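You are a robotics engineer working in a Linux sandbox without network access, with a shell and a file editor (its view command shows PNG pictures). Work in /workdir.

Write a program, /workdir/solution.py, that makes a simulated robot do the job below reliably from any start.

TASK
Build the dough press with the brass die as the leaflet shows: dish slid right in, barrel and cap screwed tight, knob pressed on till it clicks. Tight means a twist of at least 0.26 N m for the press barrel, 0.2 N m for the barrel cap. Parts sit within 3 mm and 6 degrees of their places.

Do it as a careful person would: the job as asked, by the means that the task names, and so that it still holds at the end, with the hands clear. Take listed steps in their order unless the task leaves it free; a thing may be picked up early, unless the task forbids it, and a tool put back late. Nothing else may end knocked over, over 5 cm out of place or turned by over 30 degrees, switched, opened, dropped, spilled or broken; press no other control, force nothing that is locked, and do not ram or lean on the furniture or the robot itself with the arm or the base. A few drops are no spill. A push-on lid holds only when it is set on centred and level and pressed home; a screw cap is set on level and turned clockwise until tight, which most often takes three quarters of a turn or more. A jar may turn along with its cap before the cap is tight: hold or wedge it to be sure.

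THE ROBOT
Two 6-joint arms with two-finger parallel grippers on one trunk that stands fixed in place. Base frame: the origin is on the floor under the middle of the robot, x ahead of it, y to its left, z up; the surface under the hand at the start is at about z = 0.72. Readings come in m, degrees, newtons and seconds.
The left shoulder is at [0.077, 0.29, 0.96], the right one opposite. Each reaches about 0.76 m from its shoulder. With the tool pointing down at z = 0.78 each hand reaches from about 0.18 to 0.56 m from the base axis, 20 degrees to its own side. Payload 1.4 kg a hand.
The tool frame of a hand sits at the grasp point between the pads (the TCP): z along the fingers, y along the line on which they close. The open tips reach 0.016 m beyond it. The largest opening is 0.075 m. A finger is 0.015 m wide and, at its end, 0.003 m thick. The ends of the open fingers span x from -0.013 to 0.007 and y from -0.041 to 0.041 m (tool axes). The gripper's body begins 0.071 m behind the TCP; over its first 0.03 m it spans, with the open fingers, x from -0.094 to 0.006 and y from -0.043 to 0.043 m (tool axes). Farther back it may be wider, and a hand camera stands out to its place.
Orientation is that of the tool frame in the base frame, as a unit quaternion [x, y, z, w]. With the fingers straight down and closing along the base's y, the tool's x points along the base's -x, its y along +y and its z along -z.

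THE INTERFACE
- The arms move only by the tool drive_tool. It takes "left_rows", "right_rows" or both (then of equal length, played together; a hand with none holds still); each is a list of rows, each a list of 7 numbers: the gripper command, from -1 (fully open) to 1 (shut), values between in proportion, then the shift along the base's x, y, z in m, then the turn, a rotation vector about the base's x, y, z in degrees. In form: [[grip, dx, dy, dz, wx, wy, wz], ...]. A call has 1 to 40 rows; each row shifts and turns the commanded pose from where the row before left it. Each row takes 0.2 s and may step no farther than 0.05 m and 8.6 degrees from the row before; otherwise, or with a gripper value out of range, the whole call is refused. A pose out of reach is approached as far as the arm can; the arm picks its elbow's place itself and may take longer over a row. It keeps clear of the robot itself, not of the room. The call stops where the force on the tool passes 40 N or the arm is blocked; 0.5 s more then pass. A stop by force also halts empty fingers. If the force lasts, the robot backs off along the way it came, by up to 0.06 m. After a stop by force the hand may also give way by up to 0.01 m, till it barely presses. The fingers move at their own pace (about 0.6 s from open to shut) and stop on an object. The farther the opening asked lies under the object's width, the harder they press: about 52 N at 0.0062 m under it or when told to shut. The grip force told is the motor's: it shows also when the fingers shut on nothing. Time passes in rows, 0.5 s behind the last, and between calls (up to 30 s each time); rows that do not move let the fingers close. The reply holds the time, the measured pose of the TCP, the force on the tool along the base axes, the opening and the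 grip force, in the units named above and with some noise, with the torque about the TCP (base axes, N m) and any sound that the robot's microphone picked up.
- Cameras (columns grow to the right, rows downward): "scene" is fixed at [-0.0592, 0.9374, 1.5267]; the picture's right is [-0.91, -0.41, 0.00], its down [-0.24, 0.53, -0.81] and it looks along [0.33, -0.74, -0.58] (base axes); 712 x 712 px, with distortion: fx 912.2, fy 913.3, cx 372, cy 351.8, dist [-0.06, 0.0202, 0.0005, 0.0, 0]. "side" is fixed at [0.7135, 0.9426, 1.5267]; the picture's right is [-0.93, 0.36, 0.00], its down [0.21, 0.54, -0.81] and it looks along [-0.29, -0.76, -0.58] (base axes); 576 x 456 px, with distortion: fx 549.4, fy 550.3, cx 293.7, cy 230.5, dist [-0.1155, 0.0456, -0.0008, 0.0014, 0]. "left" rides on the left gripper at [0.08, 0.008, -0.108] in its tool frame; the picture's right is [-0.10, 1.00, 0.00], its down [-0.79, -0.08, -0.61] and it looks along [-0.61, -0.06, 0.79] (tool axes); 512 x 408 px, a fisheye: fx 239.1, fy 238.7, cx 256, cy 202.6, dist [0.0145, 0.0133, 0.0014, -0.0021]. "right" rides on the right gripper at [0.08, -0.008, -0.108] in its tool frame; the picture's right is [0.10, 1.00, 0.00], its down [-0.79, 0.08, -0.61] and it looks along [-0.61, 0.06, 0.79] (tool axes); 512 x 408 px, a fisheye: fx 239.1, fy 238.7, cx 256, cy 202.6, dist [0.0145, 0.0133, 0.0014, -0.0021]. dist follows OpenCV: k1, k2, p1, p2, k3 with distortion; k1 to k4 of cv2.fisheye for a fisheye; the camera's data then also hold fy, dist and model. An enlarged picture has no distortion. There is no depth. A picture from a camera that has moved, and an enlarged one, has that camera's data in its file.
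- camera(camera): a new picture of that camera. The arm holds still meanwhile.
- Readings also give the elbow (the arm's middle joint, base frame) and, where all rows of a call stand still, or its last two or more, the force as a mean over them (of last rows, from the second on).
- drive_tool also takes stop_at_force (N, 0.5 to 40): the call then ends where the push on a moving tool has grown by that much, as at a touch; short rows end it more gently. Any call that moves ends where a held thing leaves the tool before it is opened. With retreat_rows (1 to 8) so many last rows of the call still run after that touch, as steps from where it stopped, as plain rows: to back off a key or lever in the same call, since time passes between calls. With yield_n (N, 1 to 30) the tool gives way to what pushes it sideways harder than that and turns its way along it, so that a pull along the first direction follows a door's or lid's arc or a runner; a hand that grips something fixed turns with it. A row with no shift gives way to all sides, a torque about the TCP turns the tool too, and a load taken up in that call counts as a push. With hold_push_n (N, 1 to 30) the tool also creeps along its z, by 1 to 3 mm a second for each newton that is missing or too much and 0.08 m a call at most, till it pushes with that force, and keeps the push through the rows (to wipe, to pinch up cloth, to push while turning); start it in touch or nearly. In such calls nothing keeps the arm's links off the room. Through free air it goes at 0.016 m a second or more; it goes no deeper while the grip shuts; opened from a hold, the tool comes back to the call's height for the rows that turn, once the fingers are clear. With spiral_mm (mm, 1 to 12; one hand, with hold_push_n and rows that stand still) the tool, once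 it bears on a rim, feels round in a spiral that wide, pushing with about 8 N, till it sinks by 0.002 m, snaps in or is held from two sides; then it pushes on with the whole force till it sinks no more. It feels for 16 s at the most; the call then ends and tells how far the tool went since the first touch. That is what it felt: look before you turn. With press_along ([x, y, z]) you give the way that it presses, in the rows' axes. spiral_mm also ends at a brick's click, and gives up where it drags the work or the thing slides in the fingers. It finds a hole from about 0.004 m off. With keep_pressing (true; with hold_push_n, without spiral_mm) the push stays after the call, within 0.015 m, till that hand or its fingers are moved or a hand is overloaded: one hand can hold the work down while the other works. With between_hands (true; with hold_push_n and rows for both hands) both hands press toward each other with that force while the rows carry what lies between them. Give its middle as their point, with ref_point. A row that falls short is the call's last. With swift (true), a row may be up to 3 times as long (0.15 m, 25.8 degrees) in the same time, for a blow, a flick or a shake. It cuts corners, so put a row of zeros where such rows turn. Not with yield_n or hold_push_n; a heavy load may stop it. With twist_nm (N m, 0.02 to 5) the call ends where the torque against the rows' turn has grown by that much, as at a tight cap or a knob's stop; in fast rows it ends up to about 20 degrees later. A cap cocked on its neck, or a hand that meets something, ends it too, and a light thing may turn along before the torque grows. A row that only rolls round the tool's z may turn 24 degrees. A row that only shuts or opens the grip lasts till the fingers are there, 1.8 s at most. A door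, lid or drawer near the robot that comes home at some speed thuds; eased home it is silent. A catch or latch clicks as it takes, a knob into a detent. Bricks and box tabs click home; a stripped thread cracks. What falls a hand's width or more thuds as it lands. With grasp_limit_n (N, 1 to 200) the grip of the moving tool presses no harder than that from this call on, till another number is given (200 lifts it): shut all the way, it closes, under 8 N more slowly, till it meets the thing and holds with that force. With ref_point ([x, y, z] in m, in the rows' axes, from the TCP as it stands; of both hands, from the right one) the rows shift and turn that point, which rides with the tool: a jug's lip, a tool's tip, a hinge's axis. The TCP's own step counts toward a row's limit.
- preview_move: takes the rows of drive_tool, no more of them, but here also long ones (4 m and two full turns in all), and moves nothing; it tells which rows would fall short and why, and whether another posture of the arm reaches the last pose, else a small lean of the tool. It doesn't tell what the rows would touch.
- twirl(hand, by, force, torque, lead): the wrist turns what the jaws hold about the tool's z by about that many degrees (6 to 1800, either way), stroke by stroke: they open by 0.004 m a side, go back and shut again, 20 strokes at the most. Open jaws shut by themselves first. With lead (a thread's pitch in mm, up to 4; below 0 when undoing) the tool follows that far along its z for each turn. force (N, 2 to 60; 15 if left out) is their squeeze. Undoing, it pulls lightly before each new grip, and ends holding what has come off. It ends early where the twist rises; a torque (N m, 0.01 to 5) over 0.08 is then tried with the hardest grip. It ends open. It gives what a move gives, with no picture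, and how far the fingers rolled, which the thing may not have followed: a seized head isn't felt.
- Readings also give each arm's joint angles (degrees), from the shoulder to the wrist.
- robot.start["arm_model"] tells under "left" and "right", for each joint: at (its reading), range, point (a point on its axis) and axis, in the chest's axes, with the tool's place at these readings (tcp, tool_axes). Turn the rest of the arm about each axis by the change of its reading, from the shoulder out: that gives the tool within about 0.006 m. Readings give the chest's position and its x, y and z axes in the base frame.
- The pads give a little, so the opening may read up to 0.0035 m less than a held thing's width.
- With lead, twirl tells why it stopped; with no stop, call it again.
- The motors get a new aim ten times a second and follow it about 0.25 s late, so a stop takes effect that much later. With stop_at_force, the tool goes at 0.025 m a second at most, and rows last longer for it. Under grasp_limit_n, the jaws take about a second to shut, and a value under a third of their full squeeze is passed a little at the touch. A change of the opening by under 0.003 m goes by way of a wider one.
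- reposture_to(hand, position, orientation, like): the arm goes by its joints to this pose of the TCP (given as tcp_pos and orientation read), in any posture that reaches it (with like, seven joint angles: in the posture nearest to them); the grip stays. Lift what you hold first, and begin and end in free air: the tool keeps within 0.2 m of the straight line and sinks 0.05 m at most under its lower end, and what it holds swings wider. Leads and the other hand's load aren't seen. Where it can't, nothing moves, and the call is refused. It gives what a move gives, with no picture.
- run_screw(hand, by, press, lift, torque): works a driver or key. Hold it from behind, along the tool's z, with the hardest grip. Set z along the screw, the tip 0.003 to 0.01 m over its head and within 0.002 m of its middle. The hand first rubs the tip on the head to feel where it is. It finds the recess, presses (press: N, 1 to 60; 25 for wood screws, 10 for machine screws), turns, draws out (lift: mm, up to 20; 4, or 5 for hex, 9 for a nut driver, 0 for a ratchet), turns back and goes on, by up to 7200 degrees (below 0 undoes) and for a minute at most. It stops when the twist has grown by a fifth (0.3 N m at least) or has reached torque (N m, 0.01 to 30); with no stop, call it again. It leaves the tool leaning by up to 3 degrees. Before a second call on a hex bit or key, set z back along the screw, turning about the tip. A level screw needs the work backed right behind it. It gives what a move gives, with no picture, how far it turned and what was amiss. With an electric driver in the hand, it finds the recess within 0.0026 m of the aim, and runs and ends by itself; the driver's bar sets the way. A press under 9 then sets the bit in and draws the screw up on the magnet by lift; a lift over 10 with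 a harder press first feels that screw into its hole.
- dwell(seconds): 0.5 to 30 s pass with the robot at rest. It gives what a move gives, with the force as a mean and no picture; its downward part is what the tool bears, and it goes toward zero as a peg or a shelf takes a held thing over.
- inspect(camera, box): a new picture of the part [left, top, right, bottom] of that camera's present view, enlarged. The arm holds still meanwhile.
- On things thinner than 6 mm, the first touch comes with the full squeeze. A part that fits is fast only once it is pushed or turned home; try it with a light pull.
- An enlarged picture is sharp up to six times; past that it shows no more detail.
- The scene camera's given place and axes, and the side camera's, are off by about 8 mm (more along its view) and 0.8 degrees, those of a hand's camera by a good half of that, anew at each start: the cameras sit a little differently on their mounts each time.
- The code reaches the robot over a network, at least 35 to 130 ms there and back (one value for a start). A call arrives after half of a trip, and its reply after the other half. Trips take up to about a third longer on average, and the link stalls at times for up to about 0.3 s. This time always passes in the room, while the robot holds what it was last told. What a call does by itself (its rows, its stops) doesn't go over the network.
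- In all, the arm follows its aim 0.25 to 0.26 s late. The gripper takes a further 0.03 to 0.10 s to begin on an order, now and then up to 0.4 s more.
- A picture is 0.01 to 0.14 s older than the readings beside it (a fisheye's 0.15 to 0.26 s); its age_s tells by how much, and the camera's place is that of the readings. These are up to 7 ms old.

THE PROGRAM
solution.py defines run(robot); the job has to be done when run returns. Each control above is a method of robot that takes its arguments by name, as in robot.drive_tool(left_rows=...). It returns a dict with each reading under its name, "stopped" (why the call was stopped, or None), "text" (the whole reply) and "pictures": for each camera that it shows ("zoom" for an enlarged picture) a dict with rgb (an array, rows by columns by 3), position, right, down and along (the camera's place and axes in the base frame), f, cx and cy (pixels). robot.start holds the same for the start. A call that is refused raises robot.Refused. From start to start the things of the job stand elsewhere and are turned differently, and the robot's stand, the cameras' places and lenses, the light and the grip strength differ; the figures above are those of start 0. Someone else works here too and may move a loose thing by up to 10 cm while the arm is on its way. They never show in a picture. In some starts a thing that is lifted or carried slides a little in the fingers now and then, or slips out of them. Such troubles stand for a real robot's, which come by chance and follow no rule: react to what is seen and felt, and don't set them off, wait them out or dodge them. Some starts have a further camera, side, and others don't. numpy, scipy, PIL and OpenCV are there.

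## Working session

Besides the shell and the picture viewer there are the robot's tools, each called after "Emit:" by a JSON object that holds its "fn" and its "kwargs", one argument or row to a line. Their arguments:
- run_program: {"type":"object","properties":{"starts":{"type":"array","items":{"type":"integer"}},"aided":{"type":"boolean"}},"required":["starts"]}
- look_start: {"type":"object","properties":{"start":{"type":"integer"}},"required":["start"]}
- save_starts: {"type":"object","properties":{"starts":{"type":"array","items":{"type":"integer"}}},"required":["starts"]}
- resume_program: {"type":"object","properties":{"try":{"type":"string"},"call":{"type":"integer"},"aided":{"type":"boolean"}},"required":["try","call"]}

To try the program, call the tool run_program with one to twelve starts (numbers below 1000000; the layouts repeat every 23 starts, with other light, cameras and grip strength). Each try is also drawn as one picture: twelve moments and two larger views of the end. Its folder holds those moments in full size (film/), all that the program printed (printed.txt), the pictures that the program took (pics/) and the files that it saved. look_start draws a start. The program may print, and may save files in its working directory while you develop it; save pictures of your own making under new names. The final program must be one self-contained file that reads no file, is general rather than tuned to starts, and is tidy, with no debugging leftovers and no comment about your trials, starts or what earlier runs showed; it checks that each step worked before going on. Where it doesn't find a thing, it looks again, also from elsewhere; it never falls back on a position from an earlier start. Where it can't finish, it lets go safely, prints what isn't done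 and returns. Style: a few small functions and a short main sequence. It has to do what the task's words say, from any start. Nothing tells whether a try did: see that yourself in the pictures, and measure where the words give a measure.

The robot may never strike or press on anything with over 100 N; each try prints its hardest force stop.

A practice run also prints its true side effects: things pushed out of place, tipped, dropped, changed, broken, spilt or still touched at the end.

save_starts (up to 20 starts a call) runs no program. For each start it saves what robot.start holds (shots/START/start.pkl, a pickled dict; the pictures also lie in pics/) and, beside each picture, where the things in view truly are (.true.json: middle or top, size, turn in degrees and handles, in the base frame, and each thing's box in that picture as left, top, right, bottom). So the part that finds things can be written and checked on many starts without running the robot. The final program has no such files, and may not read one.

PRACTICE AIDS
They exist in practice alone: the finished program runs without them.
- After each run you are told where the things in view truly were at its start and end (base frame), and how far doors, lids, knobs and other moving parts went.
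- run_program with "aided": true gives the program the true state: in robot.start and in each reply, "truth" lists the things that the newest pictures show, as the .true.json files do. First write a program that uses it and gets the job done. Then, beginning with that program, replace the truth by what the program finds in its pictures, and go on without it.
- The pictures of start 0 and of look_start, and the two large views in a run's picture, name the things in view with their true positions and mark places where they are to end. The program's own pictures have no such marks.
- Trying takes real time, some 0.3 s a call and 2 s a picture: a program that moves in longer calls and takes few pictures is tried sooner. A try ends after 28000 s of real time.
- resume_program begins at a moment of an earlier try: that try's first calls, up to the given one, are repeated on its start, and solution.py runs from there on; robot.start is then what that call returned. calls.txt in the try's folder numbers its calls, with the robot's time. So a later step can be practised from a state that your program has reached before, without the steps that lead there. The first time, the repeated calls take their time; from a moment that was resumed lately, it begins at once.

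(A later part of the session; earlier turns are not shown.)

Emit:
{"fn": "run_program", "kwargs": {
  "starts": [200,201,202,203,204,205,206,207,208,209,210,211]
}}

```text
start 200: the program ran to its end; ended at 893 s after 530 calls; force stops 0; side effects: none; picture: runs/027_start200/film.png
truly, at the start (base frame, m): press stand middle [0.495, -0.001, 0.762], turned -94.0 degrees; catch dish middle [0.464, -0.284, 0.729], turned 26.0 degrees; stick die middle [0.433, 0.115, 0.726], turned 91.0 degrees; press gasket middle [0.417, 0.188, 0.734], turned -94.0 degrees; press plunger middle [0.529, -0.129, 0.787], turned -83.0 degrees; press barrel middle [0.547, 0.127, 0.774], turned -27.0 degrees; barrel cap middle [0.445, -0.162, 0.728], turned -5.0 degrees; palm knob middle [0.531, 0.254, 0.732], turned -54.0 degrees; gasket rest middle [0.417, 0.188, 0.726], turned -94.0 degrees; noodle die middle [0.44, 0.295, 0.726], turned -90.0 degrees; blue tray left inner wall middle [0.52, -0.438, 0.721], turned to 0.0 degrees (shut 90.0, open 0.0); blue tray left front ear middle [0.431, -0.491, 0.721], turned to 0.0 degrees (shut 90.0, open 0.0)
truly, at the end (base frame, m): press stand middle [0.495, 0.001, 0.762], turned -96.0 degrees; catch dish middle [0.481, 0.003, 0.741], turned 84.0 degrees; stick die middle [0.5, 0.0, 0.808], turned 61.0 degrees; press gasket middle [0.5, 0.0, 0.807], turned -123.0 degrees; press plunger middle [0.5, 0.001, 0.881], turned -70.0 degrees; press barrel middle [0.5, 0.0, 0.85], turned -56.0 degrees; barrel cap middle [0.5, 0.0, 0.902], turned 5.0 degrees; palm knob middle [0.5, 0.001, 0.951], turned -82.0 degrees; noodle die middle [0.44, 0.295, 0.726], turned -90.0 degrees; blue tray left front ear middle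 [0.431, -0.491, 0.721], turned to 0.0 degrees (shut 90.0, open 0.0); gasket rest middle [0.417, 0.188, 0.726], turned -94.0 degrees; blue tray left inner wall middle [0.52, -0.438, 0.721], turned to 0.0 degrees (shut 90.0, open 0.0); blue tray left wall top middle [0.52, -0.465, 0.721], turned to 0.0 degrees (shut 90.0, open 0.0); blue tray left outer wall middle [0.52, -0.493, 0.721], turned to 0.0 degrees (shut 90.0, open 0.0); blue tray front wall middle [0.429, -0.62, 0.721], turned to 0.0 degrees (shut 90.0, open 0.0); blue tray middle [0.52, -0.62, 0.721], turned -90.0 degrees
truly, parts that move: blue tray left inner wall turns from 90 (shut) to 0 (open) degrees: 0 at the start, 0 to 0 on the way, 0 at the end; blue tray left front ear turns from 90 (shut) to 0 (open) degrees: 0 at the start, 0 to 0 on the way, 0 at the end; blue tray left wall top turns from 90 (shut) to 0 (open) degrees: 0 at the start, 0 to 0 on the way, 0 at the end; blue tray left outer wall turns from 90 (shut) to 0 (open) degrees: 0 at the start, 0 to 0 on the way, 0 at the end; blue tray front wall turns from 90 (shut) to 0 (open) degrees: 0 at the start, 0 to 0 on the way, 0 at the end; blue tray left back ear turns from 90 (shut) to 0 (open) degrees: 0 at the start, 0 to 0 on the way, 0 at the end

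start 201: the program ran to its end; ended at 983 s after 578 calls; force stops 0; side effects: none; picture: runs/027_start201/film.png
truly, at the start (base frame, m): press stand middle [0.376, -0.011, 0.762], turned 103.0 degrees; catch dish middle [0.339, -0.331, 0.729], turned -162.0 degrees; stick die middle [0.281, 0.127, 0.726], turned -177.0 degrees; press gasket middle [0.323, 0.219, 0.734], turned -92.0 degrees; press plunger middle [0.38, -0.179, 0.787], turned 80.0 degrees; press barrel middle [0.387, 0.119, 0.774], turned -84.0 degrees; barrel cap middle [0.299, -0.2, 0.728], turned -166.0 degrees; palm knob middle [0.414, 0.248, 0.732], turned -9.0 degrees; gasket rest middle [0.323, 0.219, 0.726], turned -92.0 degrees; leaflet middle [0.597, -0.051, 0.853], turned -87.0 degrees; blue tray left inner wall middle [0.37, -0.438, 0.721], turned to 0.0 degrees (shut 90.0, open 0.0); egg middle [0.657, -0.153, 1.076], turned 17.0 degrees; side plate middle [0.665, -0.15, 1.06], turned 90.0 degrees; noodle die middle [0.29, 0.295, 0.726], turned -90.0 degrees; blue tray left wall top middle [0.37, -0.465, 0.721], turned to 0.0 degrees (shut 90.0, open 0.0); blue tray left outer wall middle [0.37, -0.493, 0.721], turned to 0.0 degrees (shut 90.0, open 0.0)
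truly, at the end (base frame, m): press stand middle [0.376, -0.012, 0.762], turned 102.0 degrees; catch dish middle [0.39, -0.009, 0.741], turned -78.0 degrees; stick die middle [0.371, -0.013, 0.808], turned -146.0 degrees; press gasket middle [0.371, -0.013, 0.807], turned -140.0 degrees; press plunger middle [0.372, -0.013, 0.881], turned 103.0 degrees; press barrel middle [0.371, -0.013, 0.85], turned -111.0 degrees; barrel cap middle [0.371, -0.013, 0.902], turned -158.0 degrees; palm knob middle [0.372, -0.013, 0.951], turned -33.0 degrees; noodle die middle [0.29, 0.295, 0.726], turned -90.0 degrees; blue tray left inner wall middle [0.37, -0.438, 0.721], turned to 0.0 degrees (shut 90.0, open 0.0); blue tray left front ear middle [0.281, -0.491, 0.721], turned to 0.0 degrees (shut 90.0, open 0.0); blue tray left wall top middle [0.37, -0.465, 0.721], turned to 0.0 degrees (shut 90.0, open 0.0); blue tray left outer wall middle [0.37, -0.493, 0.721], turned to 0.0 degrees (shut 90.0, open 0.0); gasket rest middle [0.323, 0.219, 0.726], turned -92.0 degrees; blue tray left back ear middle [0.459, -0.491, 0.721], turned to 0.0 degrees (shut 90.0, open 0.0); blue tray front wall middle [0.279, -0.62, 0.721], turned to 0.0 degrees (shut 90.0, open 0.0)
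truly, parts that move: blue tray left inner wall turns from 90 (shut) to 0 (open) degrees: 0 at the start, 0 to 0 on the way, 0 at the end; blue tray left wall top turns from 90 (shut) to 0 (open) degrees: 0 at the start, 0 to 0 on the way, 0 at the end; blue tray left outer wall turns from 90 (shut) to 0 (open) degrees: 0 at the start, 0 to 0 on the way, 0 at the end; blue tray left front ear turns from 90 (shut) to 0 (open) degrees: 0 at the start, 0 to 0 on the way, 0 at the end; blue tray left back ear turns from 90 (shut) to 0 (open) degrees: 0 at the start, 0 to 0 on the way, 0 at the end; blue tray front wall turns from 90 (shut) to 0 (open) degrees: 0 at the start, 0 to 0 on the way, 0 at the end

start 202: the program ran to its end; ended at 919 s after 541 calls; force stops 0; side effects: none; picture: runs/027_start202/film.png
truly, at the start (base frame, m): press stand middle [0.344, 0.071, 0.762], turned -83.0 degrees; catch dish middle [0.336, -0.256, 0.729], turned 12.0 degrees; stick die middle [0.36, 0.195, 0.726], turned -5.0 degrees; press gasket middle [0.344, 0.265, 0.734], turned -97.0 degrees; press plunger middle [0.383, -0.045, 0.787], turned -124.0 degrees; press barrel middle [0.45, 0.216, 0.774], turned -19.0 degrees; barrel cap middle [0.283, -0.089, 0.728], turned 158.0 degrees; palm knob middle [0.494, 0.321, 0.732], turned -116.0 degrees; gasket rest middle [0.344, 0.265, 0.726], turned -97.0 degrees; noodle die middle [0.29, 0.345, 0.726], turned -90.0 degrees; leaflet middle [0.62, 0.001, 0.853], turned -93.0 degrees; egg middle [0.657, -0.102, 1.076], turned 17.0 degrees; side plate middle [0.665, -0.1, 1.06], turned 90.0 degrees; trivet middle [0.68, 0.27, 1.059], turned 90.0 degrees; blue tray left inner wall middle [0.37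, -0.388, 0.721], turned to 0.0 degrees (shut 90.0, open 0.0); blue tray left wall top middle [0.37, -0.415, 0.721], turned to 0.0 degrees (shut 90.0, open 0.0)
truly, at the end (base frame, m): press stand middle [0.344, 0.07, 0.762], turned -83.0 degrees; catch dish middle [0.331, 0.069, 0.741], turned 97.0 degrees; stick die middle [0.349, 0.071, 0.808], turned -54.0 degrees; press gasket middle [0.349, 0.071, 0.807], turned -127.0 degrees; press plunger middle [0.35, 0.071, 0.881], turned -115.0 degrees; press barrel middle [0.349, 0.071, 0.85], turned -61.0 degrees; barrel cap middle [0.349, 0.071, 0.902], turned 155.0 degrees; palm knob middle [0.35, 0.071, 0.951], turned -157.0 degrees; noodle die middle [0.29, 0.345, 0.726], turned -90.0 degrees; blue tray left front ear middle [0.281, -0.441, 0.721], turned to 0.0 degrees (shut 90.0, open 0.0); blue tray left inner wall middle [0.37, -0.388, 0.721], turned to 0.0 degrees (shut 90.0, open 0.0); blue tray left wall top middle [0.37, -0.415, 0.721], turned to 0.0 degrees (shut 90.0, open 0.0); blue tray left outer wall middle [0.37, -0.442, 0.721], turned to 0.0 degrees (shut 90.0, open 0.0); gasket rest middle [0.344, 0.265, 0.726], turned -97.0 degrees; blue tray left back ear middle [0.459, -0.441, 0.721], turned to 0.0 degrees (shut 90.0, open 0.0); blue tray front wall middle [0.28, -0.57, 0.721], turned to 0.0 degrees (shut 90.0, open 0.0)
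truly, parts that move: blue tray left inner wall turns from 90 (shut) to 0 (open) degrees: 0 at the start, 0 to 0 on the way, 0 at the end; blue tray left wall top turns from 90 (shut) to 0 (open) degrees: 0 at the start, 0 to 0 on the way, 0 at the end; blue tray left front ear turns from 90 (shut) to 0 (open) degrees: 0 at the start, 0 to 0 on the way, 0 at the end; blue tray left outer wall turns from 90 (shut) to 0 (open) degrees: 0 at the start, 0 to 0 on the way, 0 at the end; blue tray left back ear turns from 90 (shut) to 0 (open) degrees: 0 at the start, 0 to 0 on the way, 0 at the end; blue tray front wall turns from 90 (shut) to 0 (open) degrees: 0 at the start, 0 to 0 on the way, 0 at the end; blue tray back wall turns from 90 (shut) to 0 (open) degrees: 0 at the start, 0 to 0 on the way, 0 at the end

start 203: the program ran to its end; ended at 931 s after 544 calls; force stops 0; side effects: none; picture: runs/027_start203/film.png
truly, at the start (base frame, m): press stand middle [0.478, -0.017, 0.762], turned -88.0 degrees; catch dish middle [0.576, -0.314, 0.729], turned -151.0 degrees; stick die middle [0.52, 0.205, 0.726], turned -102.0 degrees; press gasket middle [0.422, 0.18, 0.734], turned -92.0 degrees; press plunger middle [0.538, -0.164, 0.787], turned 100.0 degrees; press barrel middle [0.586, 0.121, 0.774], turned -150.0 degrees; barrel cap middle [0.452, -0.162, 0.728], turned 10.0 degrees; palm knob middle [0.576, 0.314, 0.732], turned 15.0 degrees; noodle die middle [0.44, 0.295, 0.726], turned -90.0 degrees; blue tray left inner wall middle [0.52, -0.438, 0.721], turned to 0.0 degrees (shut 90.0, open 0.0); blue tray left front ear middle [0.431, -0.491, 0.721], turned to 0.0 degrees (shut 90.0, open 0.0); blue tray left wall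 top middle [0.52, -0.465, 0.721], turned to 0.0 degrees (shut 90.0, open 0.0); blue tray left outer wall middle [0.52, -0.493, 0.721], turned to 0.0 degrees (shut 90.0, open 0.0); gasket rest middle [0.422, 0.18, 0.726], turned -92.0 degrees; leaflet middle [0.758, -0.085, 0.853], turned -89.0 degrees
truly, at the end (base frame, m): press stand middle [0.478, -0.016, 0.762], turned -88.0 degrees; catch dish middle [0.465, -0.016, 0.741], turned -88.0 degrees; stick die middle [0.484, -0.017, 0.808], turned -108.0 degrees; press gasket middle [0.484, -0.016, 0.807], turned -121.0 degrees; press plunger middle [0.483, -0.016, 0.881], turned 118.0 degrees; press barrel middle [0.483, -0.016, 0.85], turned -179.0 degrees; barrel cap middle [0.483, -0.016, 0.902], turned 23.0 degrees; palm knob middle [0.483, -0.016, 0.951], turned -24.0 degrees; blue tray left front ear middle [0.431, -0.491, 0.721], turned to 0.0 degrees (shut 90.0, open 0.0); noodle die middle [0.44, 0.295, 0.726], turned -90.0 degrees; blue tray left inner wall middle [0.52, -0.438, 0.721], turned to 0.0 degrees (shut 90.0, open 0.0); blue tray left wall top middle [0.52, -0.465, 0.721], turned to 0.0 degrees (shut 90.0, open 0.0); gasket rest middle [0.422, 0.18, 0.726], turned -92.0 degrees; blue tray left outer wall middle [0.52, -0.493, 0.721], turned to 0.0 degrees (shut 90.0, open 0.0); blue tray front wall middle [0.429, -0.62, 0.721], turned to 0.0 degrees (shut 90.0, open 0.0); blue tray middle [0.52, -0.62, 0.721], turned -90.0 degrees
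truly, parts that move: blue tray left inner wall turns from 90 (shut) to 0 (open) degrees: 0 at the start, 0 to 0 on the way, 0 at the end; blue tray left front ear turns from 90 (shut) to 0 (open) degrees: 0 at the start, 0 to 0 on the way, 0 at the end; blue tray left wall top turns from 90 (shut) to 0 (open) degrees: 0 at the start, 0 to 0 on the way, 0 at the end; blue tray left outer wall turns from 90 (shut) to 0 (open) degrees: 0 at the start, 0 to 0 on the way, 0 at the end; blue tray front wall turns from 90 (shut) to 0 (open) degrees: 0 at the start, 0 to 0 on the way, 0 at the end; blue tray left back ear turns from 90 (shut) to 0 (open) degrees: 0 at the start, 0 to 0 on the way, 0 at the end

start 204: the program ran to its end; ended at 915 s after 515 calls; force stops 0; side effects: none; picture: runs/027_start204/film.png
truly, at the start (base frame, m): press stand middle [0.416, -0.017, 0.762], turned -72.0 degrees; catch dish middle [0.358, -0.335, 0.729], turned 26.0 degrees; stick die middle [0.432, 0.128, 0.726], turned -108.0 degrees; press gasket middle [0.334, 0.156, 0.734], turned -104.0 degrees; press plunger middle [0.447, -0.21, 0.787], turned 8.0 degrees; press barrel middle [0.515, 0.125, 0.774], turned -121.0 degrees; barrel cap middle [0.337, -0.18, 0.728], turned 69.0 degrees; palm knob middle [0.515, 0.232, 0.732], turned 110.0 degrees; leaflet middle [0.639, -0.168, 0.853], turned -93.0 degrees; noodle die middle [0.34, 0.245, 0.726], turned -90.0 degrees; blue tray left inner wall middle [0.42, -0.488, 0.721], turned to 0.0 degrees (shut 90.0, open 0.0); egg middle [0.707, -0.203, 1.076], turned 17.0 degrees; side plate middle [0.715, -0.2, 1.06], turned 90.0 degrees; blue tray left wall top middle [0.42, -0.515, 0.721], turned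 to 0.0 degrees (shut 90.0, open 0.0); gasket rest middle [0.334, 0.156, 0.726], turned -104.0 degrees; blue tray left front ear middle [0.331, -0.541, 0.721], turned to 0.0 degrees (shut 90.0, open 0.0)
truly, at the end (base frame, m): press stand middle [0.416, -0.017, 0.762], turned -73.0 degrees; catch dish middle [0.403, -0.02, 0.741], turned 107.0 degrees; stick die middle [0.421, -0.016, 0.808], turned -145.0 degrees; press gasket middle [0.421, -0.016, 0.807], turned -128.0 degrees; press plunger middle [0.421, -0.015, 0.881], turned 33.0 degrees; press barrel middle [0.421, -0.016, 0.85], turned -152.0 degrees; barrel cap middle [0.421, -0.016, 0.902], turned 82.0 degrees; palm knob middle [0.421, -0.015, 0.951], turned 76.0 degrees; noodle die middle [0.34, 0.245, 0.726], turned -90.0 degrees; blue tray left front ear middle [0.331, -0.541, 0.721], turned to 0.0 degrees (shut 90.0, open 0.0); blue tray left inner wall middle [0.42, -0.488, 0.721], turned to 0.0 degrees (shut 90.0, open 0.0); blue tray left wall top middle [0.42, -0.515, 0.721], turned to 0.0 degrees (shut 90.0, open 0.0); blue tray left outer wall middle [0.42, -0.543, 0.721], turned to 0.0 degrees (shut 90.0, open 0.0); gasket rest middle [0.334, 0.156, 0.726], turned -104.0 degrees; blue tray left back ear middle [0.509, -0.541, 0.721], turned to 0.0 degrees (shut 90.0, open 0.0); blue tray front wall middle [0.329, -0.67, 0.721], turned to 0.0 degrees (shut 90.0, open 0.0)
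truly, parts that move: blue tray left inner wall turns from 90 (shut) to 0 (open) degrees: 0 at the start, 0 to 0 on the way, 0 at the end; blue tray left wall top turns from 90 (shut) to 0 (open) degrees: 0 at the start, 0 to 0 on the way, 0 at the end; blue tray left front ear turns from 90 (shut) to 0 (open) degrees: 0 at the start, 0 to 0 on the way, 0 at the end; blue tray left outer wall turns from 90 (shut) to 0 (open) degrees: 0 at the start, 0 to 0 on the way, 0 at the end; blue tray left back ear turns from 90 (shut) to 0 (open) degrees: 0 at the start, 0 to 0 on the way, 0 at the end; blue tray front wall turns from 90 (shut) to 0 (open) degrees: 0 at the start, 0 to 0 on the way, 0 at the end

start 205: the program ran to its end; ended at 892 s after 511 calls; force stops 0; side effects: none; picture: runs/027_start205/film.png
truly, at the start (base frame, m): press stand middle [0.472, 0.022, 0.762], turned -90.0 degrees; catch dish middle [0.426, -0.283, 0.729], turned -41.0 degrees; stick die middle [0.423, 0.139, 0.726], turned 28.0 degrees; press gasket middle [0.465, 0.281, 0.734], turned -64.0 degrees; press plunger middle [0.515, -0.117, 0.787], turned 94.0 degrees; press barrel middle [0.533, 0.17, 0.774], turned 170.0 degrees; barrel cap middle [0.4, -0.113, 0.728], turned 66.0 degrees; palm knob middle [0.607, 0.245, 0.732], turned 7.0 degrees; noodle die middle [0.39, 0.295, 0.726], turned -90.0 degrees; gasket rest middle [0.465, 0.281, 0.726], turned -64.0 degrees; blue tray left inner wall middle [0.47, -0.438, 0.721], turned to 0.0 degrees (shut 90.0, open 0.0); leaflet middle [0.688, -0.02, 0.853], turned -91.0 degrees; blue tray left wall top middle [0.47, -0.465, 0.721], turned to 0.0 degrees (shut 90.0, open 0.0); blue tray left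 front ear middle [0.381, -0.491, 0.721], turned to 0.0 degrees (shut 90.0, open 0.0); blue tray left outer wall middle [0.47, -0.493, 0.721], turned to 0.0 degrees (shut 90.0, open 0.0); egg middle [0.757, -0.153, 1.076], turned 17.0 degrees
truly, at the end (base frame, m): press stand middle [0.472, 0.022, 0.762], turned -90.0 degrees; catch dish middle [0.458, 0.023, 0.741], turned 90.0 degrees; stick die middle [0.478, 0.022, 0.808], turned 38.0 degrees; press gasket middle [0.477, 0.023, 0.807], turned -126.0 degrees; press plunger middle [0.477, 0.023, 0.881], turned 110.0 degrees; press barrel middle [0.477, 0.022, 0.85], turned 140.0 degrees; barrel cap middle [0.477, 0.022, 0.902], turned 74.0 degrees; palm knob middle [0.477, 0.023, 0.951], turned -22.0 degrees; noodle die middle [0.39, 0.295, 0.726], turned -90.0 degrees; blue tray left front ear middle [0.381, -0.491, 0.721], turned to 0.0 degrees (shut 90.0, open 0.0); gasket rest middle [0.465, 0.281, 0.726], turned -64.0 degrees; blue tray left inner wall middle [0.47, -0.438, 0.721], turned to 0.0 degrees (shut 90.0, open 0.0); blue tray left wall top middle [0.47, -0.465, 0.721], turned to 0.0 degrees (shut 90.0, open 0.0); blue tray left outer wall middle [0.47, -0.493, 0.721], turned to 0.0 degrees (shut 90.0, open 0.0); blue tray front wall middle [0.379, -0.62, 0.721], turned to 0.0 degrees (shut 90.0, open 0.0); blue tray left back ear middle [0.559, -0.491, 0.721], turned to 0.0 degrees (shut 90.0, open 0.0)
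truly, parts that move: blue tray left inner wall turns from 90 (shut) to 0 (open) degrees: 0 at the start, 0 to 0 on the way, 0 at the end; blue tray left wall top turns from 90 (shut) to 0 (open) degrees: 0 at the start, 0 to 0 on the way, 0 at the end; blue tray left front ear turns from 90 (shut) to 0 (open) degrees: 0 at the start, 0 to 0 on the way, 0 at the end; blue tray left outer wall turns from 90 (shut) to 0 (open) degrees: 0 at the start, 0 to 0 on the way, 0 at the end; blue tray front wall turns from 90 (shut) to 0 (open) degrees: 0 at the start, 0 to 0 on the way, 0 at the end; blue tray left back ear turns from 90 (shut) to 0 (open) degrees: 0 at the start, 0 to 0 on the way, 0 at the end

start 206: the program ran to its end; ended at 176 s after 84 calls; force stops 0; side effects: none; picture: runs/027_start206/film.png
truly, at the start (base frame, m): press stand middle [0.472, 0.006, 0.762], turned -78.0 degrees; catch dish middle [0.425, -0.34, 0.729], turned 83.0 degrees; stick die middle [0.353, 0.133, 0.726], turned -128.0 degrees; press gasket middle [0.49, 0.273, 0.734], turned -61.0 degrees; press plunger middle [0.435, -0.153, 0.787], turned 28.0 degrees; press barrel middle [0.552, 0.167, 0.774], turned -111.0 degrees; barrel cap middle [0.35, -0.176, 0.728], turned 116.0 degrees; palm knob middle [0.654, 0.251, 0.732], turned -149.0 degrees; noodle die middle [0.39, 0.295, 0.726], turned -90.0 degrees; gasket rest middle [0.49, 0.273, 0.726], turned -61.0 degrees; blue tray left inner wall middle [0.47, -0.438, 0.721], turned to 0.0 degrees (shut 90.0, open 0.0); blue tray left wall top middle [0.47, -0.465, 0.721], turned to 0.0 degrees (shut 90.0, open 0.0); blue tray left front ear middle [0.381, -0.491, 0.721], turned to 0.0 degrees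 (shut 90.0, open 0.0); leaflet middle [0.725, -0.05, 0.853], turned -91.0 degrees; blue tray left outer wall middle [0.47, -0.493, 0.721], turned to 0.0 degrees (shut 90.0, open 0.0); egg middle [0.757, -0.153, 1.076], turned 17.0 degrees
truly, at the end (base frame, m): press stand middle [0.472, 0.006, 0.762], turned -78.0 degrees; catch dish middle [0.425, -0.34, 0.729], turned 83.0 degrees; stick die middle [0.353, 0.133, 0.726], turned -128.0 degrees; press gasket middle [0.49, 0.273, 0.734], turned -61.0 degrees; press plunger middle [0.435, -0.153, 0.787], turned 28.0 degrees; press barrel middle [0.552, 0.167, 0.774], turned -111.0 degrees; barrel cap middle [0.35, -0.176, 0.728], turned 116.0 degrees; palm knob middle [0.654, 0.251, 0.732], turned -149.0 degrees; noodle die middle [0.39, 0.295, 0.726], turned -90.0 degrees; blue tray left front ear middle [0.381, -0.491, 0.721], turned to 0.0 degrees (shut 90.0, open 0.0); blue tray left inner wall middle [0.47, -0.438, 0.721], turned to 0.0 degrees (shut 90.0, open 0.0); blue tray left wall top middle [0.47, -0.465, 0.721], turned to 0.0 degrees (shut 90.0, open 0.0); blue tray left outer wall middle [0.47, -0.493, 0.721], turned to 0.0 degrees (shut 90.0, open 0.0); gasket rest middle [0.49, 0.273, 0.726], turned -61.0 degrees; blue tray front wall middle [0.379, -0.62, 0.721], turned to 0.0 degrees (shut 90.0, open 0.0); blue tray left back ear middle [0.559, -0.491, 0.721], turned to 0.0 degrees (shut 90.0, open 0.0)
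truly, parts that move: blue tray left inner wall turns from 90 (shut) to 0 (open) degrees: 0 at the start, 0 to 0 on the way, 0 at the end; blue tray left wall top turns from 90 (shut) to 0 (open) degrees: 0 at the start, 0 to 0 on the way, 0 at the end; blue tray left front ear turns from 90 (shut) to 0 (open) degrees: 0 at the start, 0 to 0 on the way, 0 at the end; blue tray left outer wall turns from 90 (shut) to 0 (open) degrees: 0 at the start, 0 to 0 on the way, 0 at the end; blue tray front wall turns from 90 (shut) to 0 (open) degrees: 0 at the start, 0 to 0 on the way, 0 at the end; blue tray left back ear turns from 90 (shut) to 0 (open) degrees: 0 at the start, 0 to 0 on the way, 0 at the end
Stopped: no hand can get at the goal. Not fitted: dish, die, gasket, barrel, plunger, cap, knob.

start 207: the program ran to its end; ended at 891 s after 511 calls; force stops 0; side effects: none; picture: runs/027_start207/film.png
truly, at the start (base frame, m): press stand middle [0.41, 0.062, 0.762], turned -89.0 degrees; catch dish middle [0.378, -0.179, 0.729], turned -71.0 degrees; stick die middle [0.332, 0.186, 0.726], turned -84.0 degrees; press gasket middle [0.314, 0.278, 0.734], turned -88.0 degrees; press plunger middle [0.485, -0.315, 0.787], turned 14.0 degrees; press barrel middle [0.429, 0.187, 0.774], turned 23.0 degrees; barrel cap middle [0.339, -0.072, 0.728], turned 1.0 degrees; palm knob middle [0.447, 0.324, 0.732], turned 130.0 degrees; blue tray left inner wall middle [0.42, -0.388, 0.721], turned to 0.0 degrees (shut 90.0, open 0.0); blue tray left wall top middle [0.42, -0.415, 0.721], turned to 0.0 degrees (shut 90.0, open 0.0); gasket rest middle [0.314, 0.278, 0.726], turned -88.0 degrees; blue tray left front ear middle [0.331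, -0.441, 0.721], turned to 0.0 degrees (shut 90.0, open 0.0); blue tray left outer wall middle [0.42, -0.443, 0.721], turned to 0.0 degrees (shut 90.0, open 0.0); leaflet middle [0.659, 0.001, 0.853], turned -99.0 degrees; blue tray left back ear middle [0.509, -0.441, 0.721], turned to 0.0 degrees (shut 90.0, open 0.0); egg middle [0.707, -0.103, 1.076], turned 17.0 degrees
truly, at the end (base frame, m): press stand middle [0.41, 0.062, 0.762], turned -89.0 degrees; catch dish middle [0.396, 0.063, 0.741], turned -89.0 degrees; stick die middle [0.415, 0.062, 0.808], turned -113.0 degrees; press gasket middle [0.414, 0.062, 0.807], turned -138.0 degrees; press plunger middle [0.415, 0.063, 0.881], turned 62.0 degrees; press barrel middle [0.415, 0.063, 0.85], turned -9.0 degrees; barrel cap middle [0.415, 0.063, 0.902], turned 19.0 degrees; palm knob middle [0.415, 0.063, 0.951], turned 101.0 degrees; noodle die middle [0.34, 0.345, 0.726], turned -90.0 degrees; blue tray left front ear middle [0.331, -0.441, 0.721], turned to 0.0 degrees (shut 90.0, open 0.0); gasket rest middle [0.314, 0.278, 0.726], turned -88.0 degrees; blue tray left inner wall middle [0.42, -0.388, 0.721], turned to 0.0 degrees (shut 90.0, open 0.0); blue tray left wall top middle [0.42, -0.415, 0.721], turned to 0.0 degrees (shut 90.0, open 0.0); blue tray left outer wall middle [0.42, -0.443, 0.721], turned to 0.0 degrees (shut 90.0, open 0.0); blue tray front wall middle [0.329, -0.57, 0.721], turned to 0.0 degrees (shut 90.0, open 0.0); blue tray middle [0.42, -0.57, 0.721], turned -90.0 degrees
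truly, parts that move: blue tray left inner wall turns from 90 (shut) to 0 (open) degrees: 0 at the start, 0 to 0 on the way, 0 at the end; blue tray left wall top turns from 90 (shut) to 0 (open) degrees: 0 at the start, 0 to 0 on the way, 0 at the end; blue tray left front ear turns from 90 (shut) to 0 (open) degrees: 0 at the start, 0 to 0 on the way, 0 at the end; blue tray left outer wall turns from 90 (shut) to 0 (open) degrees: 0 at the start, 0 to 0 on the way, 0 at the end; blue tray left back ear turns from 90 (shut) to 0 (open) degrees: 0 at the start, 0 to 0 on the way, 0 at the end; blue tray front wall turns from 90 (shut) to 0 (open) degrees: 0 at the start, 0 to 0 on the way, 0 at the end; blue tray back wall turns from 90 (shut) to 0 (open) degrees: 0 at the start, 0 to 0 on the way, 0 at the end

start 208: the program ran to its end; ended at 913 s after 532 calls; force stops 0; side effects: none; picture: runs/027_start208/film.png
truly, at the start (base frame, m): press stand middle [0.489, 0.026, 0.762], turned 85.0 degrees; catch dish middle [0.495, -0.3, 0.729], turned -77.0 degrees; stick die middle [0.432, 0.138, 0.726], turned -20.0 degrees; press gasket middle [0.508, 0.229, 0.734], turned -96.0 degrees; press plunger middle [0.42, -0.09, 0.787], turned -95.0 degrees; press barrel middle [0.527, 0.142, 0.774], turned -97.0 degrees; barrel cap middle [0.445, -0.176, 0.728], turned -77.0 degrees; palm knob middle [0.687, 0.228, 0.732], turned 150.0 degrees; noodle die middle [0.44, 0.295, 0.726], turned -90.0 degrees; blue tray left inner wall middle [0.52, -0.438, 0.721], turned to 0.0 degrees (shut 90.0, open 0.0); blue tray left front ear middle [0.431, -0.491, 0.721], turned to 0.0 degrees (shut 90.0, open 0.0); blue tray left wall top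 middle [0.52, -0.465, 0.721], turned to 0.0 degrees (shut 90.0, open 0.0); gasket rest middle [0.508, 0.229, 0.726], turned -96.0 degrees; blue tray left outer wall middle [0.52, -0.493, 0.721], turned to 0.0 degrees (shut 90.0, open 0.0); leaflet middle [0.755, -0.087, 0.853], turned -78.0 degrees
truly, at the end (base frame, m): press stand middle [0.489, 0.026, 0.762], turned 84.0 degrees; catch dish middle [0.503, 0.024, 0.741], turned 83.0 degrees; stick die middle [0.485, 0.026, 0.808], turned -50.0 degrees; press gasket middle [0.485, 0.026, 0.807], turned -111.0 degrees; press plunger middle [0.485, 0.027, 0.881], turned -81.0 degrees; press barrel middle [0.484, 0.026, 0.85], turned -121.0 degrees; barrel cap middle [0.484, 0.026, 0.902], turned -58.0 degrees; palm knob middle [0.485, 0.027, 0.951], turned 134.0 degrees; noodle die middle [0.44, 0.295, 0.726], turned -90.0 degrees; blue tray left front ear middle [0.431, -0.491, 0.721], turned to 0.0 degrees (shut 90.0, open 0.0); blue tray left inner wall middle [0.52, -0.438, 0.721], turned to 0.0 degrees (shut 90.0, open 0.0); blue tray left wall top middle [0.52, -0.465, 0.721], turned to 0.0 degrees (shut 90.0, open 0.0); blue tray left outer wall middle [0.52, -0.493, 0.721], turned to 0.0 degrees (shut 90.0, open 0.0); blue tray front wall middle [0.429, -0.62, 0.721], turned to 0.0 degrees (shut 90.0, open 0.0); gasket rest middle [0.508, 0.229, 0.726], turned -96.0 degrees; blue tray middle [0.52, -0.62, 0.721], turned -90.0 degrees
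truly, parts that move: blue tray left inner wall turns from 90 (shut) to 0 (open) degrees: 0 at the start, 0 to 0 on the way, 0 at the end; blue tray left front ear turns from 90 (shut) to 0 (open) degrees: 0 at the start, 0 to 0 on the way, 0 at the end; blue tray left wall top turns from 90 (shut) to 0 (open) degrees: 0 at the start, 0 to 0 on the way, 0 at the end; blue tray left outer wall turns from 90 (shut) to 0 (open) degrees: 0 at the start, 0 to 0 on the way, 0 at the end; blue tray front wall turns from 90 (shut) to 0 (open) degrees: 0 at the start, 0 to 0 on the way, 0 at the end; blue tray left back ear turns from 90 (shut) to 0 (open) degrees: 0 at the start, 0 to 0 on the way, 0 at the end

start 209: the program ran to its end; ended at 2791 s after 2077 calls; force stops 0; side effects: none; picture: runs/027_start209/film.png
truly, at the start (base frame, m): press stand middle [0.421, 0.004, 0.762], turned -103.0 degrees; catch dish middle [0.415, -0.295, 0.729], turned -90.0 degrees; stick die middle [0.366, 0.129, 0.726], turned -14.0 degrees; press gasket middle [0.352, 0.224, 0.734], turned -79.0 degrees; press plunger middle [0.425, -0.168, 0.787], turned -36.0 degrees; press barrel middle [0.447, 0.144, 0.774], turned -151.0 degrees; barrel cap middle [0.33, -0.192, 0.728], turned 126.0 degrees; palm knob middle [0.493, 0.277, 0.732], turned -153.0 degrees; noodle die middle [0.34, 0.295, 0.726], turned -90.0 degrees; gasket rest middle [0.352, 0.224, 0.726], turned -79.0 degrees; leaflet middle [0.625, -0.079, 0.853], turned -90.0 degrees; blue tray left inner wall middle [0.42, -0.438, 0.721], turned to 0.0 degrees (shut 90.0, open 0.0); blue tray left wall top middle [0.42, -0.465, 0.721], turned to 0.0 degrees (shut 90.0, open 0.0); blue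 tray left front ear middle [0.331, -0.491, 0.721], turned to 0.0 degrees (shut 90.0, open 0.0); egg middle [0.707, -0.153, 1.076], turned 17.0 degrees; side plate middle [0.715, -0.15, 1.06], turned 90.0 degrees
truly, at the end (base frame, m): press stand middle [0.421, 0.004, 0.762], turned -103.0 degrees; catch dish middle [0.408, 0.008, 0.741], turned -103.0 degrees; stick die middle [0.426, 0.003, 0.808], turned -64.0 degrees; press gasket middle [0.426, 0.003, 0.807], turned -125.0 degrees; press plunger middle [0.426, 0.003, 0.881], turned -16.0 degrees; press barrel middle [0.426, 0.003, 0.85], turned -176.0 degrees; barrel cap middle [0.368, 0.129, 0.728], turned -126.0 degrees; palm knob middle [0.493, 0.277, 0.732], turned -153.0 degrees; gasket rest middle [0.352, 0.224, 0.726], turned -79.0 degrees; noodle die middle [0.34, 0.295, 0.726], turned -90.0 degrees; blue tray left front ear middle [0.331, -0.491, 0.721], turned to 0.0 degrees (shut 90.0, open 0.0); blue tray left inner wall middle [0.42, -0.438, 0.721], turned to 0.0 degrees (shut 90.0, open 0.0); blue tray left wall top middle [0.42, -0.465, 0.721], turned to 0.0 degrees (shut 90.0, open 0.0); blue tray left outer wall middle [0.42, -0.493, 0.721], turned to 0.0 degrees (shut 90.0, open 0.0); blue tray front wall middle [0.329, -0.62, 0.721], turned to 0.0 degrees (shut 90.0, open 0.0); blue tray left back ear middle [0.509, -0.491, 0.721], turned to 0.0 degrees (shut 90.0, open 0.0)
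truly, parts that move: blue tray left inner wall turns from 90 (shut) to 0 (open) degrees: 0 at the start, 0 to 0 on the way, 0 at the end; blue tray left wall top turns from 90 (shut) to 0 (open) degrees: 0 at the start, 0 to 0 on the way, 0 at the end; blue tray left front ear turns from 90 (shut) to 0 (open) degrees: 0 at the start, 0 to 0 on the way, 0 at the end; blue tray left outer wall turns from 90 (shut) to 0 (open) degrees: 0 at the start, 0 to 0 on the way, 0 at the end; blue tray front wall turns from 90 (shut) to 0 (open) degrees: 0 at the start, 0 to 0 on the way, 0 at the end; blue tray left back ear turns from 90 (shut) to 0 (open) degrees: 0 at the start, 0 to 0 on the way, 0 at the end
Stopped: the cap does not go into its place. Not fitted: cap, knob.

start 210: the program ran to its end; ended at 993 s after 562 calls; force stops 0; side effects: none; picture: runs/027_start210/film.png
truly, at the start (base frame, m): press stand middle [0.457, 0.019, 0.762], turned 4.0 degrees; catch dish middle [0.376, -0.319, 0.729], turned -55.0 degrees; stick die middle [0.325, 0.117, 0.726], turned 149.0 degrees; press gasket middle [0.327, 0.21, 0.734], turned -56.0 degrees; press plunger middle [0.338, 0.024, 0.787], turned 117.0 degrees; press barrel middle [0.491, 0.17, 0.774], turned 72.0 degrees; barrel cap middle [0.395, -0.128, 0.728], turned 7.0 degrees; palm knob middle [0.448, 0.277, 0.732], turned 71.0 degrees; gasket rest middle [0.327, 0.21, 0.726], turned -56.0 degrees; noodle die middle [0.34, 0.295, 0.726], turned -90.0 degrees; blue tray left inner wall middle [0.42, -0.438, 0.721], turned to 0.0 degrees (shut 90.0, open 0.0); leaflet middle [0.671, -0.061, 0.853], turned -84.0 degrees; trivet middle [0.73, 0.22, 1.059], turned 90.0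 degrees; blue tray left wall top middle [0.42, -0.465, 0.721], turned to 0.0 degrees (shut 90.0, open 0.0); egg middle [0.707, -0.153, 1.076], turned 17.0 degrees; blue tray left front ear middle [0.331, -0.491, 0.721], turned to 0.0 degrees (shut 90.0, open 0.0)
truly, at the end (base frame, m): press stand middle [0.457, 0.019, 0.762], turned 4.0 degrees; catch dish middle [0.458, 0.005, 0.741], turned 4.0 degrees; stick die middle [0.457, 0.024, 0.808], turned 151.0 degrees; press gasket middle [0.457, 0.024, 0.807], turned -112.0 degrees; press plunger middle [0.458, 0.024, 0.881], turned 127.0 degrees; press barrel middle [0.457, 0.024, 0.85], turned 43.0 degrees; barrel cap middle [0.457, 0.024, 0.902], turned 4.0 degrees; palm knob middle [0.458, 0.024, 0.951], turned 40.0 degrees; blue tray left front ear middle [0.331, -0.491, 0.721], turned to 0.0 degrees (shut 90.0, open 0.0); noodle die middle [0.34, 0.295, 0.726], turned -90.0 degrees; blue tray left inner wall middle [0.42, -0.438, 0.721], turned to 0.0 degrees (shut 90.0, open 0.0); blue tray left wall top middle [0.42, -0.465, 0.721], turned to 0.0 degrees (shut 90.0, open 0.0); blue tray left outer wall middle [0.42, -0.493, 0.721], turned to 0.0 degrees (shut 90.0, open 0.0); gasket rest middle [0.327, 0.21, 0.726], turned -56.0 degrees; blue tray front wall middle [0.329, -0.62, 0.721], turned to 0.0 degrees (shut 90.0, open 0.0); blue tray left back ear middle [0.509, -0.491, 0.721], turned to 0.0 degrees (shut 90.0, open 0.0)
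truly, parts that move: blue tray left inner wall turns from 90 (shut) to 0 (open) degrees: 0 at the start, 0 to 0 on the way, 0 at the end; blue tray left wall top turns from 90 (shut) to 0 (open) degrees: 0 at the start, 0 to 0 on the way, 0 at the end; blue tray left front ear turns from 90 (shut) to 0 (open) degrees: 0 at the start, 0 to 0 on the way, 0 at the end; blue tray left outer wall turns from 90 (shut) to 0 (open) degrees: 0 at the start, 0 to 0 on the way, 0 at the end; blue tray front wall turns from 90 (shut) to 0 (open) degrees: 0 at the start, 0 to 0 on the way, 0 at the end; blue tray left back ear turns from 90 (shut) to 0 (open) degrees: 0 at the start, 0 to 0 on the way, 0 at the end

start 211: the program ran to its end; ended at 1288 s after 800 calls; force stops 0; side effects: none; picture: runs/027_start211/film.png
truly, at the start (base frame, m): press stand middle [0.56, -0.03, 0.762], turned -90.0 degrees; catch dish middle [0.578, -0.276, 0.729], turned 124.0 degrees; stick die middle [0.475, 0.088, 0.726], turned -36.0 degrees; press gasket middle [0.564, 0.192, 0.734], turned -84.0 degrees; press plunger middle [0.465, -0.36, 0.787], turned -109.0 degrees; press barrel middle [0.633, 0.093, 0.774], turned -59.0 degrees; barrel cap middle [0.469, -0.158, 0.728], turned -71.0 degrees; palm knob middle [0.556, 0.289, 0.732], turned -92.0 degrees; noodle die middle [0.49, 0.245, 0.726], turned -90.0 degrees; gasket rest middle [0.564, 0.192, 0.726], turned -84.0 degrees; blue tray left front ear middle [0.481, -0.541, 0.721], turned to 0.0 degrees (shut 90.0, open 0.0); blue tray left inner wall middle [0.57, -0.488, 0.721], turned to 0.0 degrees (shut 90.0, open 0.0)
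truly, at the end (base frame, m): press stand middle [0.56, -0.03, 0.762], turned -90.0 degrees; catch dish middle [0.547, -0.029, 0.741], turned 90.0 degrees; stick die middle [0.565, -0.03, 0.808], turned -43.0 degrees; press gasket middle [0.565, -0.03, 0.807], turned -124.0 degrees; press plunger middle [0.565, -0.03, 0.881], turned -71.0 degrees; press barrel middle [0.565, -0.03, 0.85], turned -84.0 degrees; barrel cap middle [0.565, -0.03, 0.902], turned -63.0 degrees; palm knob middle [0.565, -0.03, 0.951], turned -124.0 degrees; noodle die middle [0.49, 0.245, 0.726], turned -90.0 degrees; blue tray left front ear middle [0.481, -0.541, 0.721], turned to 0.0 degrees (shut 90.0, open 0.0); blue tray left inner wall middle [0.57, -0.488, 0.721], turned to 0.0 degrees (shut 90.0, open 0.0); blue tray left wall top middle [0.57, -0.515, 0.721], turned to 0.0 degrees (shut 90.0, open 0.0); gasket rest middle [0.564, 0.192, 0.726], turned -84.0 degrees; blue tray left outer wall middle [0.57, -0.543, 0.721], turned to 0.0 degrees (shut 90.0, open 0.0); blue tray front wall middle [0.479, -0.67, 0.721], turned to 0.0 degrees (shut 90.0, open 0.0)
truly, parts that move: blue tray left front ear turns from 90 (shut) to 0 (open) degrees: 0 at the start, 0 to 0 on the way, 0 at the end; blue tray left inner wall turns from 90 (shut) to 0 (open) degrees: 0 at the start, 0 to 0 on the way, 0 at the end; blue tray left wall top turns from 90 (shut) to 0 (open) degrees: 0 at the start, 0 to 0 on the way, 0 at the end; blue tray left outer wall turns from 90 (shut) to 0 (open) degrees: 0 at the start, 0 to 0 on the way, 0 at the end; blue tray front wall turns from 90 (shut) to 0 (open) degrees: 0 at the start, 0 to 0 on the way, 0 at the end; blue tray left back ear turns from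 90 (shut) to 0 (open) degrees: 0 at the start, 0 to 0 on the way, 0 at the end
```

```bash
cd /workdir && ls runs | tail -14 && ls runs/027_start206 && cat runs/027_start206/printed.txt | tail -20 && wc -l src/*.py && cat dev/tr.sh dev/sq.py
```

```text
026_start89
026_start90
027_start200
027_start201
027_start202
027_start203
027_start204
027_start205
027_start206
027_start207
027_start208
027_start209
027_start210
027_start211
calls.txt
film
film.png
log.txt
pics
printed.txt
rec.pkl
solution.py
state_prep.pkl
Stopped: no hand can get at the goal. Not fitted: dish, die, gasket, barrel, plunger, cap, knob.
  149 src/1_geometry.py
  144 src/2_parts.py
  201 src/3_vision.py
  210 src/4_arm.py
  270 src/5_bench.py
  217 src/6_find.py
  252 src/7_steps.py
 1443 total
#!/bin/bash
for d in /workdir/runs/$1_start*; do echo -n "${d##*start}: "; grep -E "TROUBLE|Traceback|== set_down|== plan_toppled|SLID|MOVED|left the tool" $d/log.txt | sed 's/^\(#[0-9]*\).*stopped in row \([0-9]*\).*left the tool.*/\1 SLIPOUT row \2/; s/TROUBLE the /T:/; s/is not between the fingers/notbetween/; s/is not where it was/gone/; s/== //; s/  */ /g; s/^ //; s/\[ /[/g; s/\. / /g; s/, /,/g' | uniq -c | sed 's/^ *1 //; s/^ *//' | tr '\n' ';' | cut -c1-${2:-600}; echo; done
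import sys,re
# sq.py run [from-text>... [max lines]] [-v]
a=sys.argv[1:]; verbose='-v' in a; a=[x for x in a if x!='-v']
out=[]
for l in open(f'/workdir/runs/{a[0]}/log.txt'):
    l=re.sub(r'head pan,tilt: \[.*?\]','',l).rstrip()
    m=re.match(r'\s+TRUE (\w+) \[(.*?)\] yaw (\S+) tilt (\S+) \[(.*?)\]',l)
    if m: out[-1]+=f" |{m[1][:3]} {[round(float(x)*1e3) for x in m[2].split(',')]} y{float(m[3]):.0f} t{m[4]}".replace(', ',','); continue
    if l.startswith('keys'): continue
    if l.startswith('#'):
        if not verbose and not re.search('STOP|heard|push|spiral|reach',l): continue
        l=re.sub(r'\.\d(?=[,\]] ?[-\dF])','',l,count=3).replace(', ',',').replace("'",'').replace(',press_along: [0,0,-1]','').replace('the commanded pose is now the measured one','').replace('stopped in ','')[:190]
        l=re.sub(r'^(#\d+) \S+',r'\1',l); l=re.sub(r'STOP row (\d+) \(\w+ hand\): the torque.*',r'TQ\1',l)
    l=re.sub(r'(?<=\S) +',' ',l).replace('[ ','[').replace(' ]',']').replace(' fit ',' ').replace(' share ',' ').replace('np.float64',''); l=re.sub(r' at \[.*?\]','',l).strip()
    l=re.sub(r'(\d)\.(?=[ \]])',r'\1',l); l=re.sub(r'-0(?=[ \]])','0',l); l=re.sub(r'(\.\d\d)\d+',r'\1',l)
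    if l.startswith('height'):
        if verbose: out[-1]+=' h'+l[7:].replace(' lateral ','')
    elif l.startswith(('cost','->','worst','LOWERED')) and out: out[-1]+='; '+l.replace('LOWERED ','L')
    elif l.startswith('MOVED') and not verbose: pass
    elif l.startswith('pic') and not verbose:
        l=re.sub(r' moved \[.*?\]','',l) if ' err ' in l else re.sub(r'moved \[(\S+ \S+ \S+).*?\]',r'm[\1]',l)
        out[-1]+=' <'+l[4:].replace(' 0.',' .').replace(' err ',' e')+'>'
    else: out.append(l)
i=0
if len(a)>1:
    for key in a[1].split('>'):
        i=next((k for k,l in enumerate(out) if k>i and key in l),i)
print('\n'.join(out[i:i+(int(a[2]) if len(a)>2 else 60)]))
```

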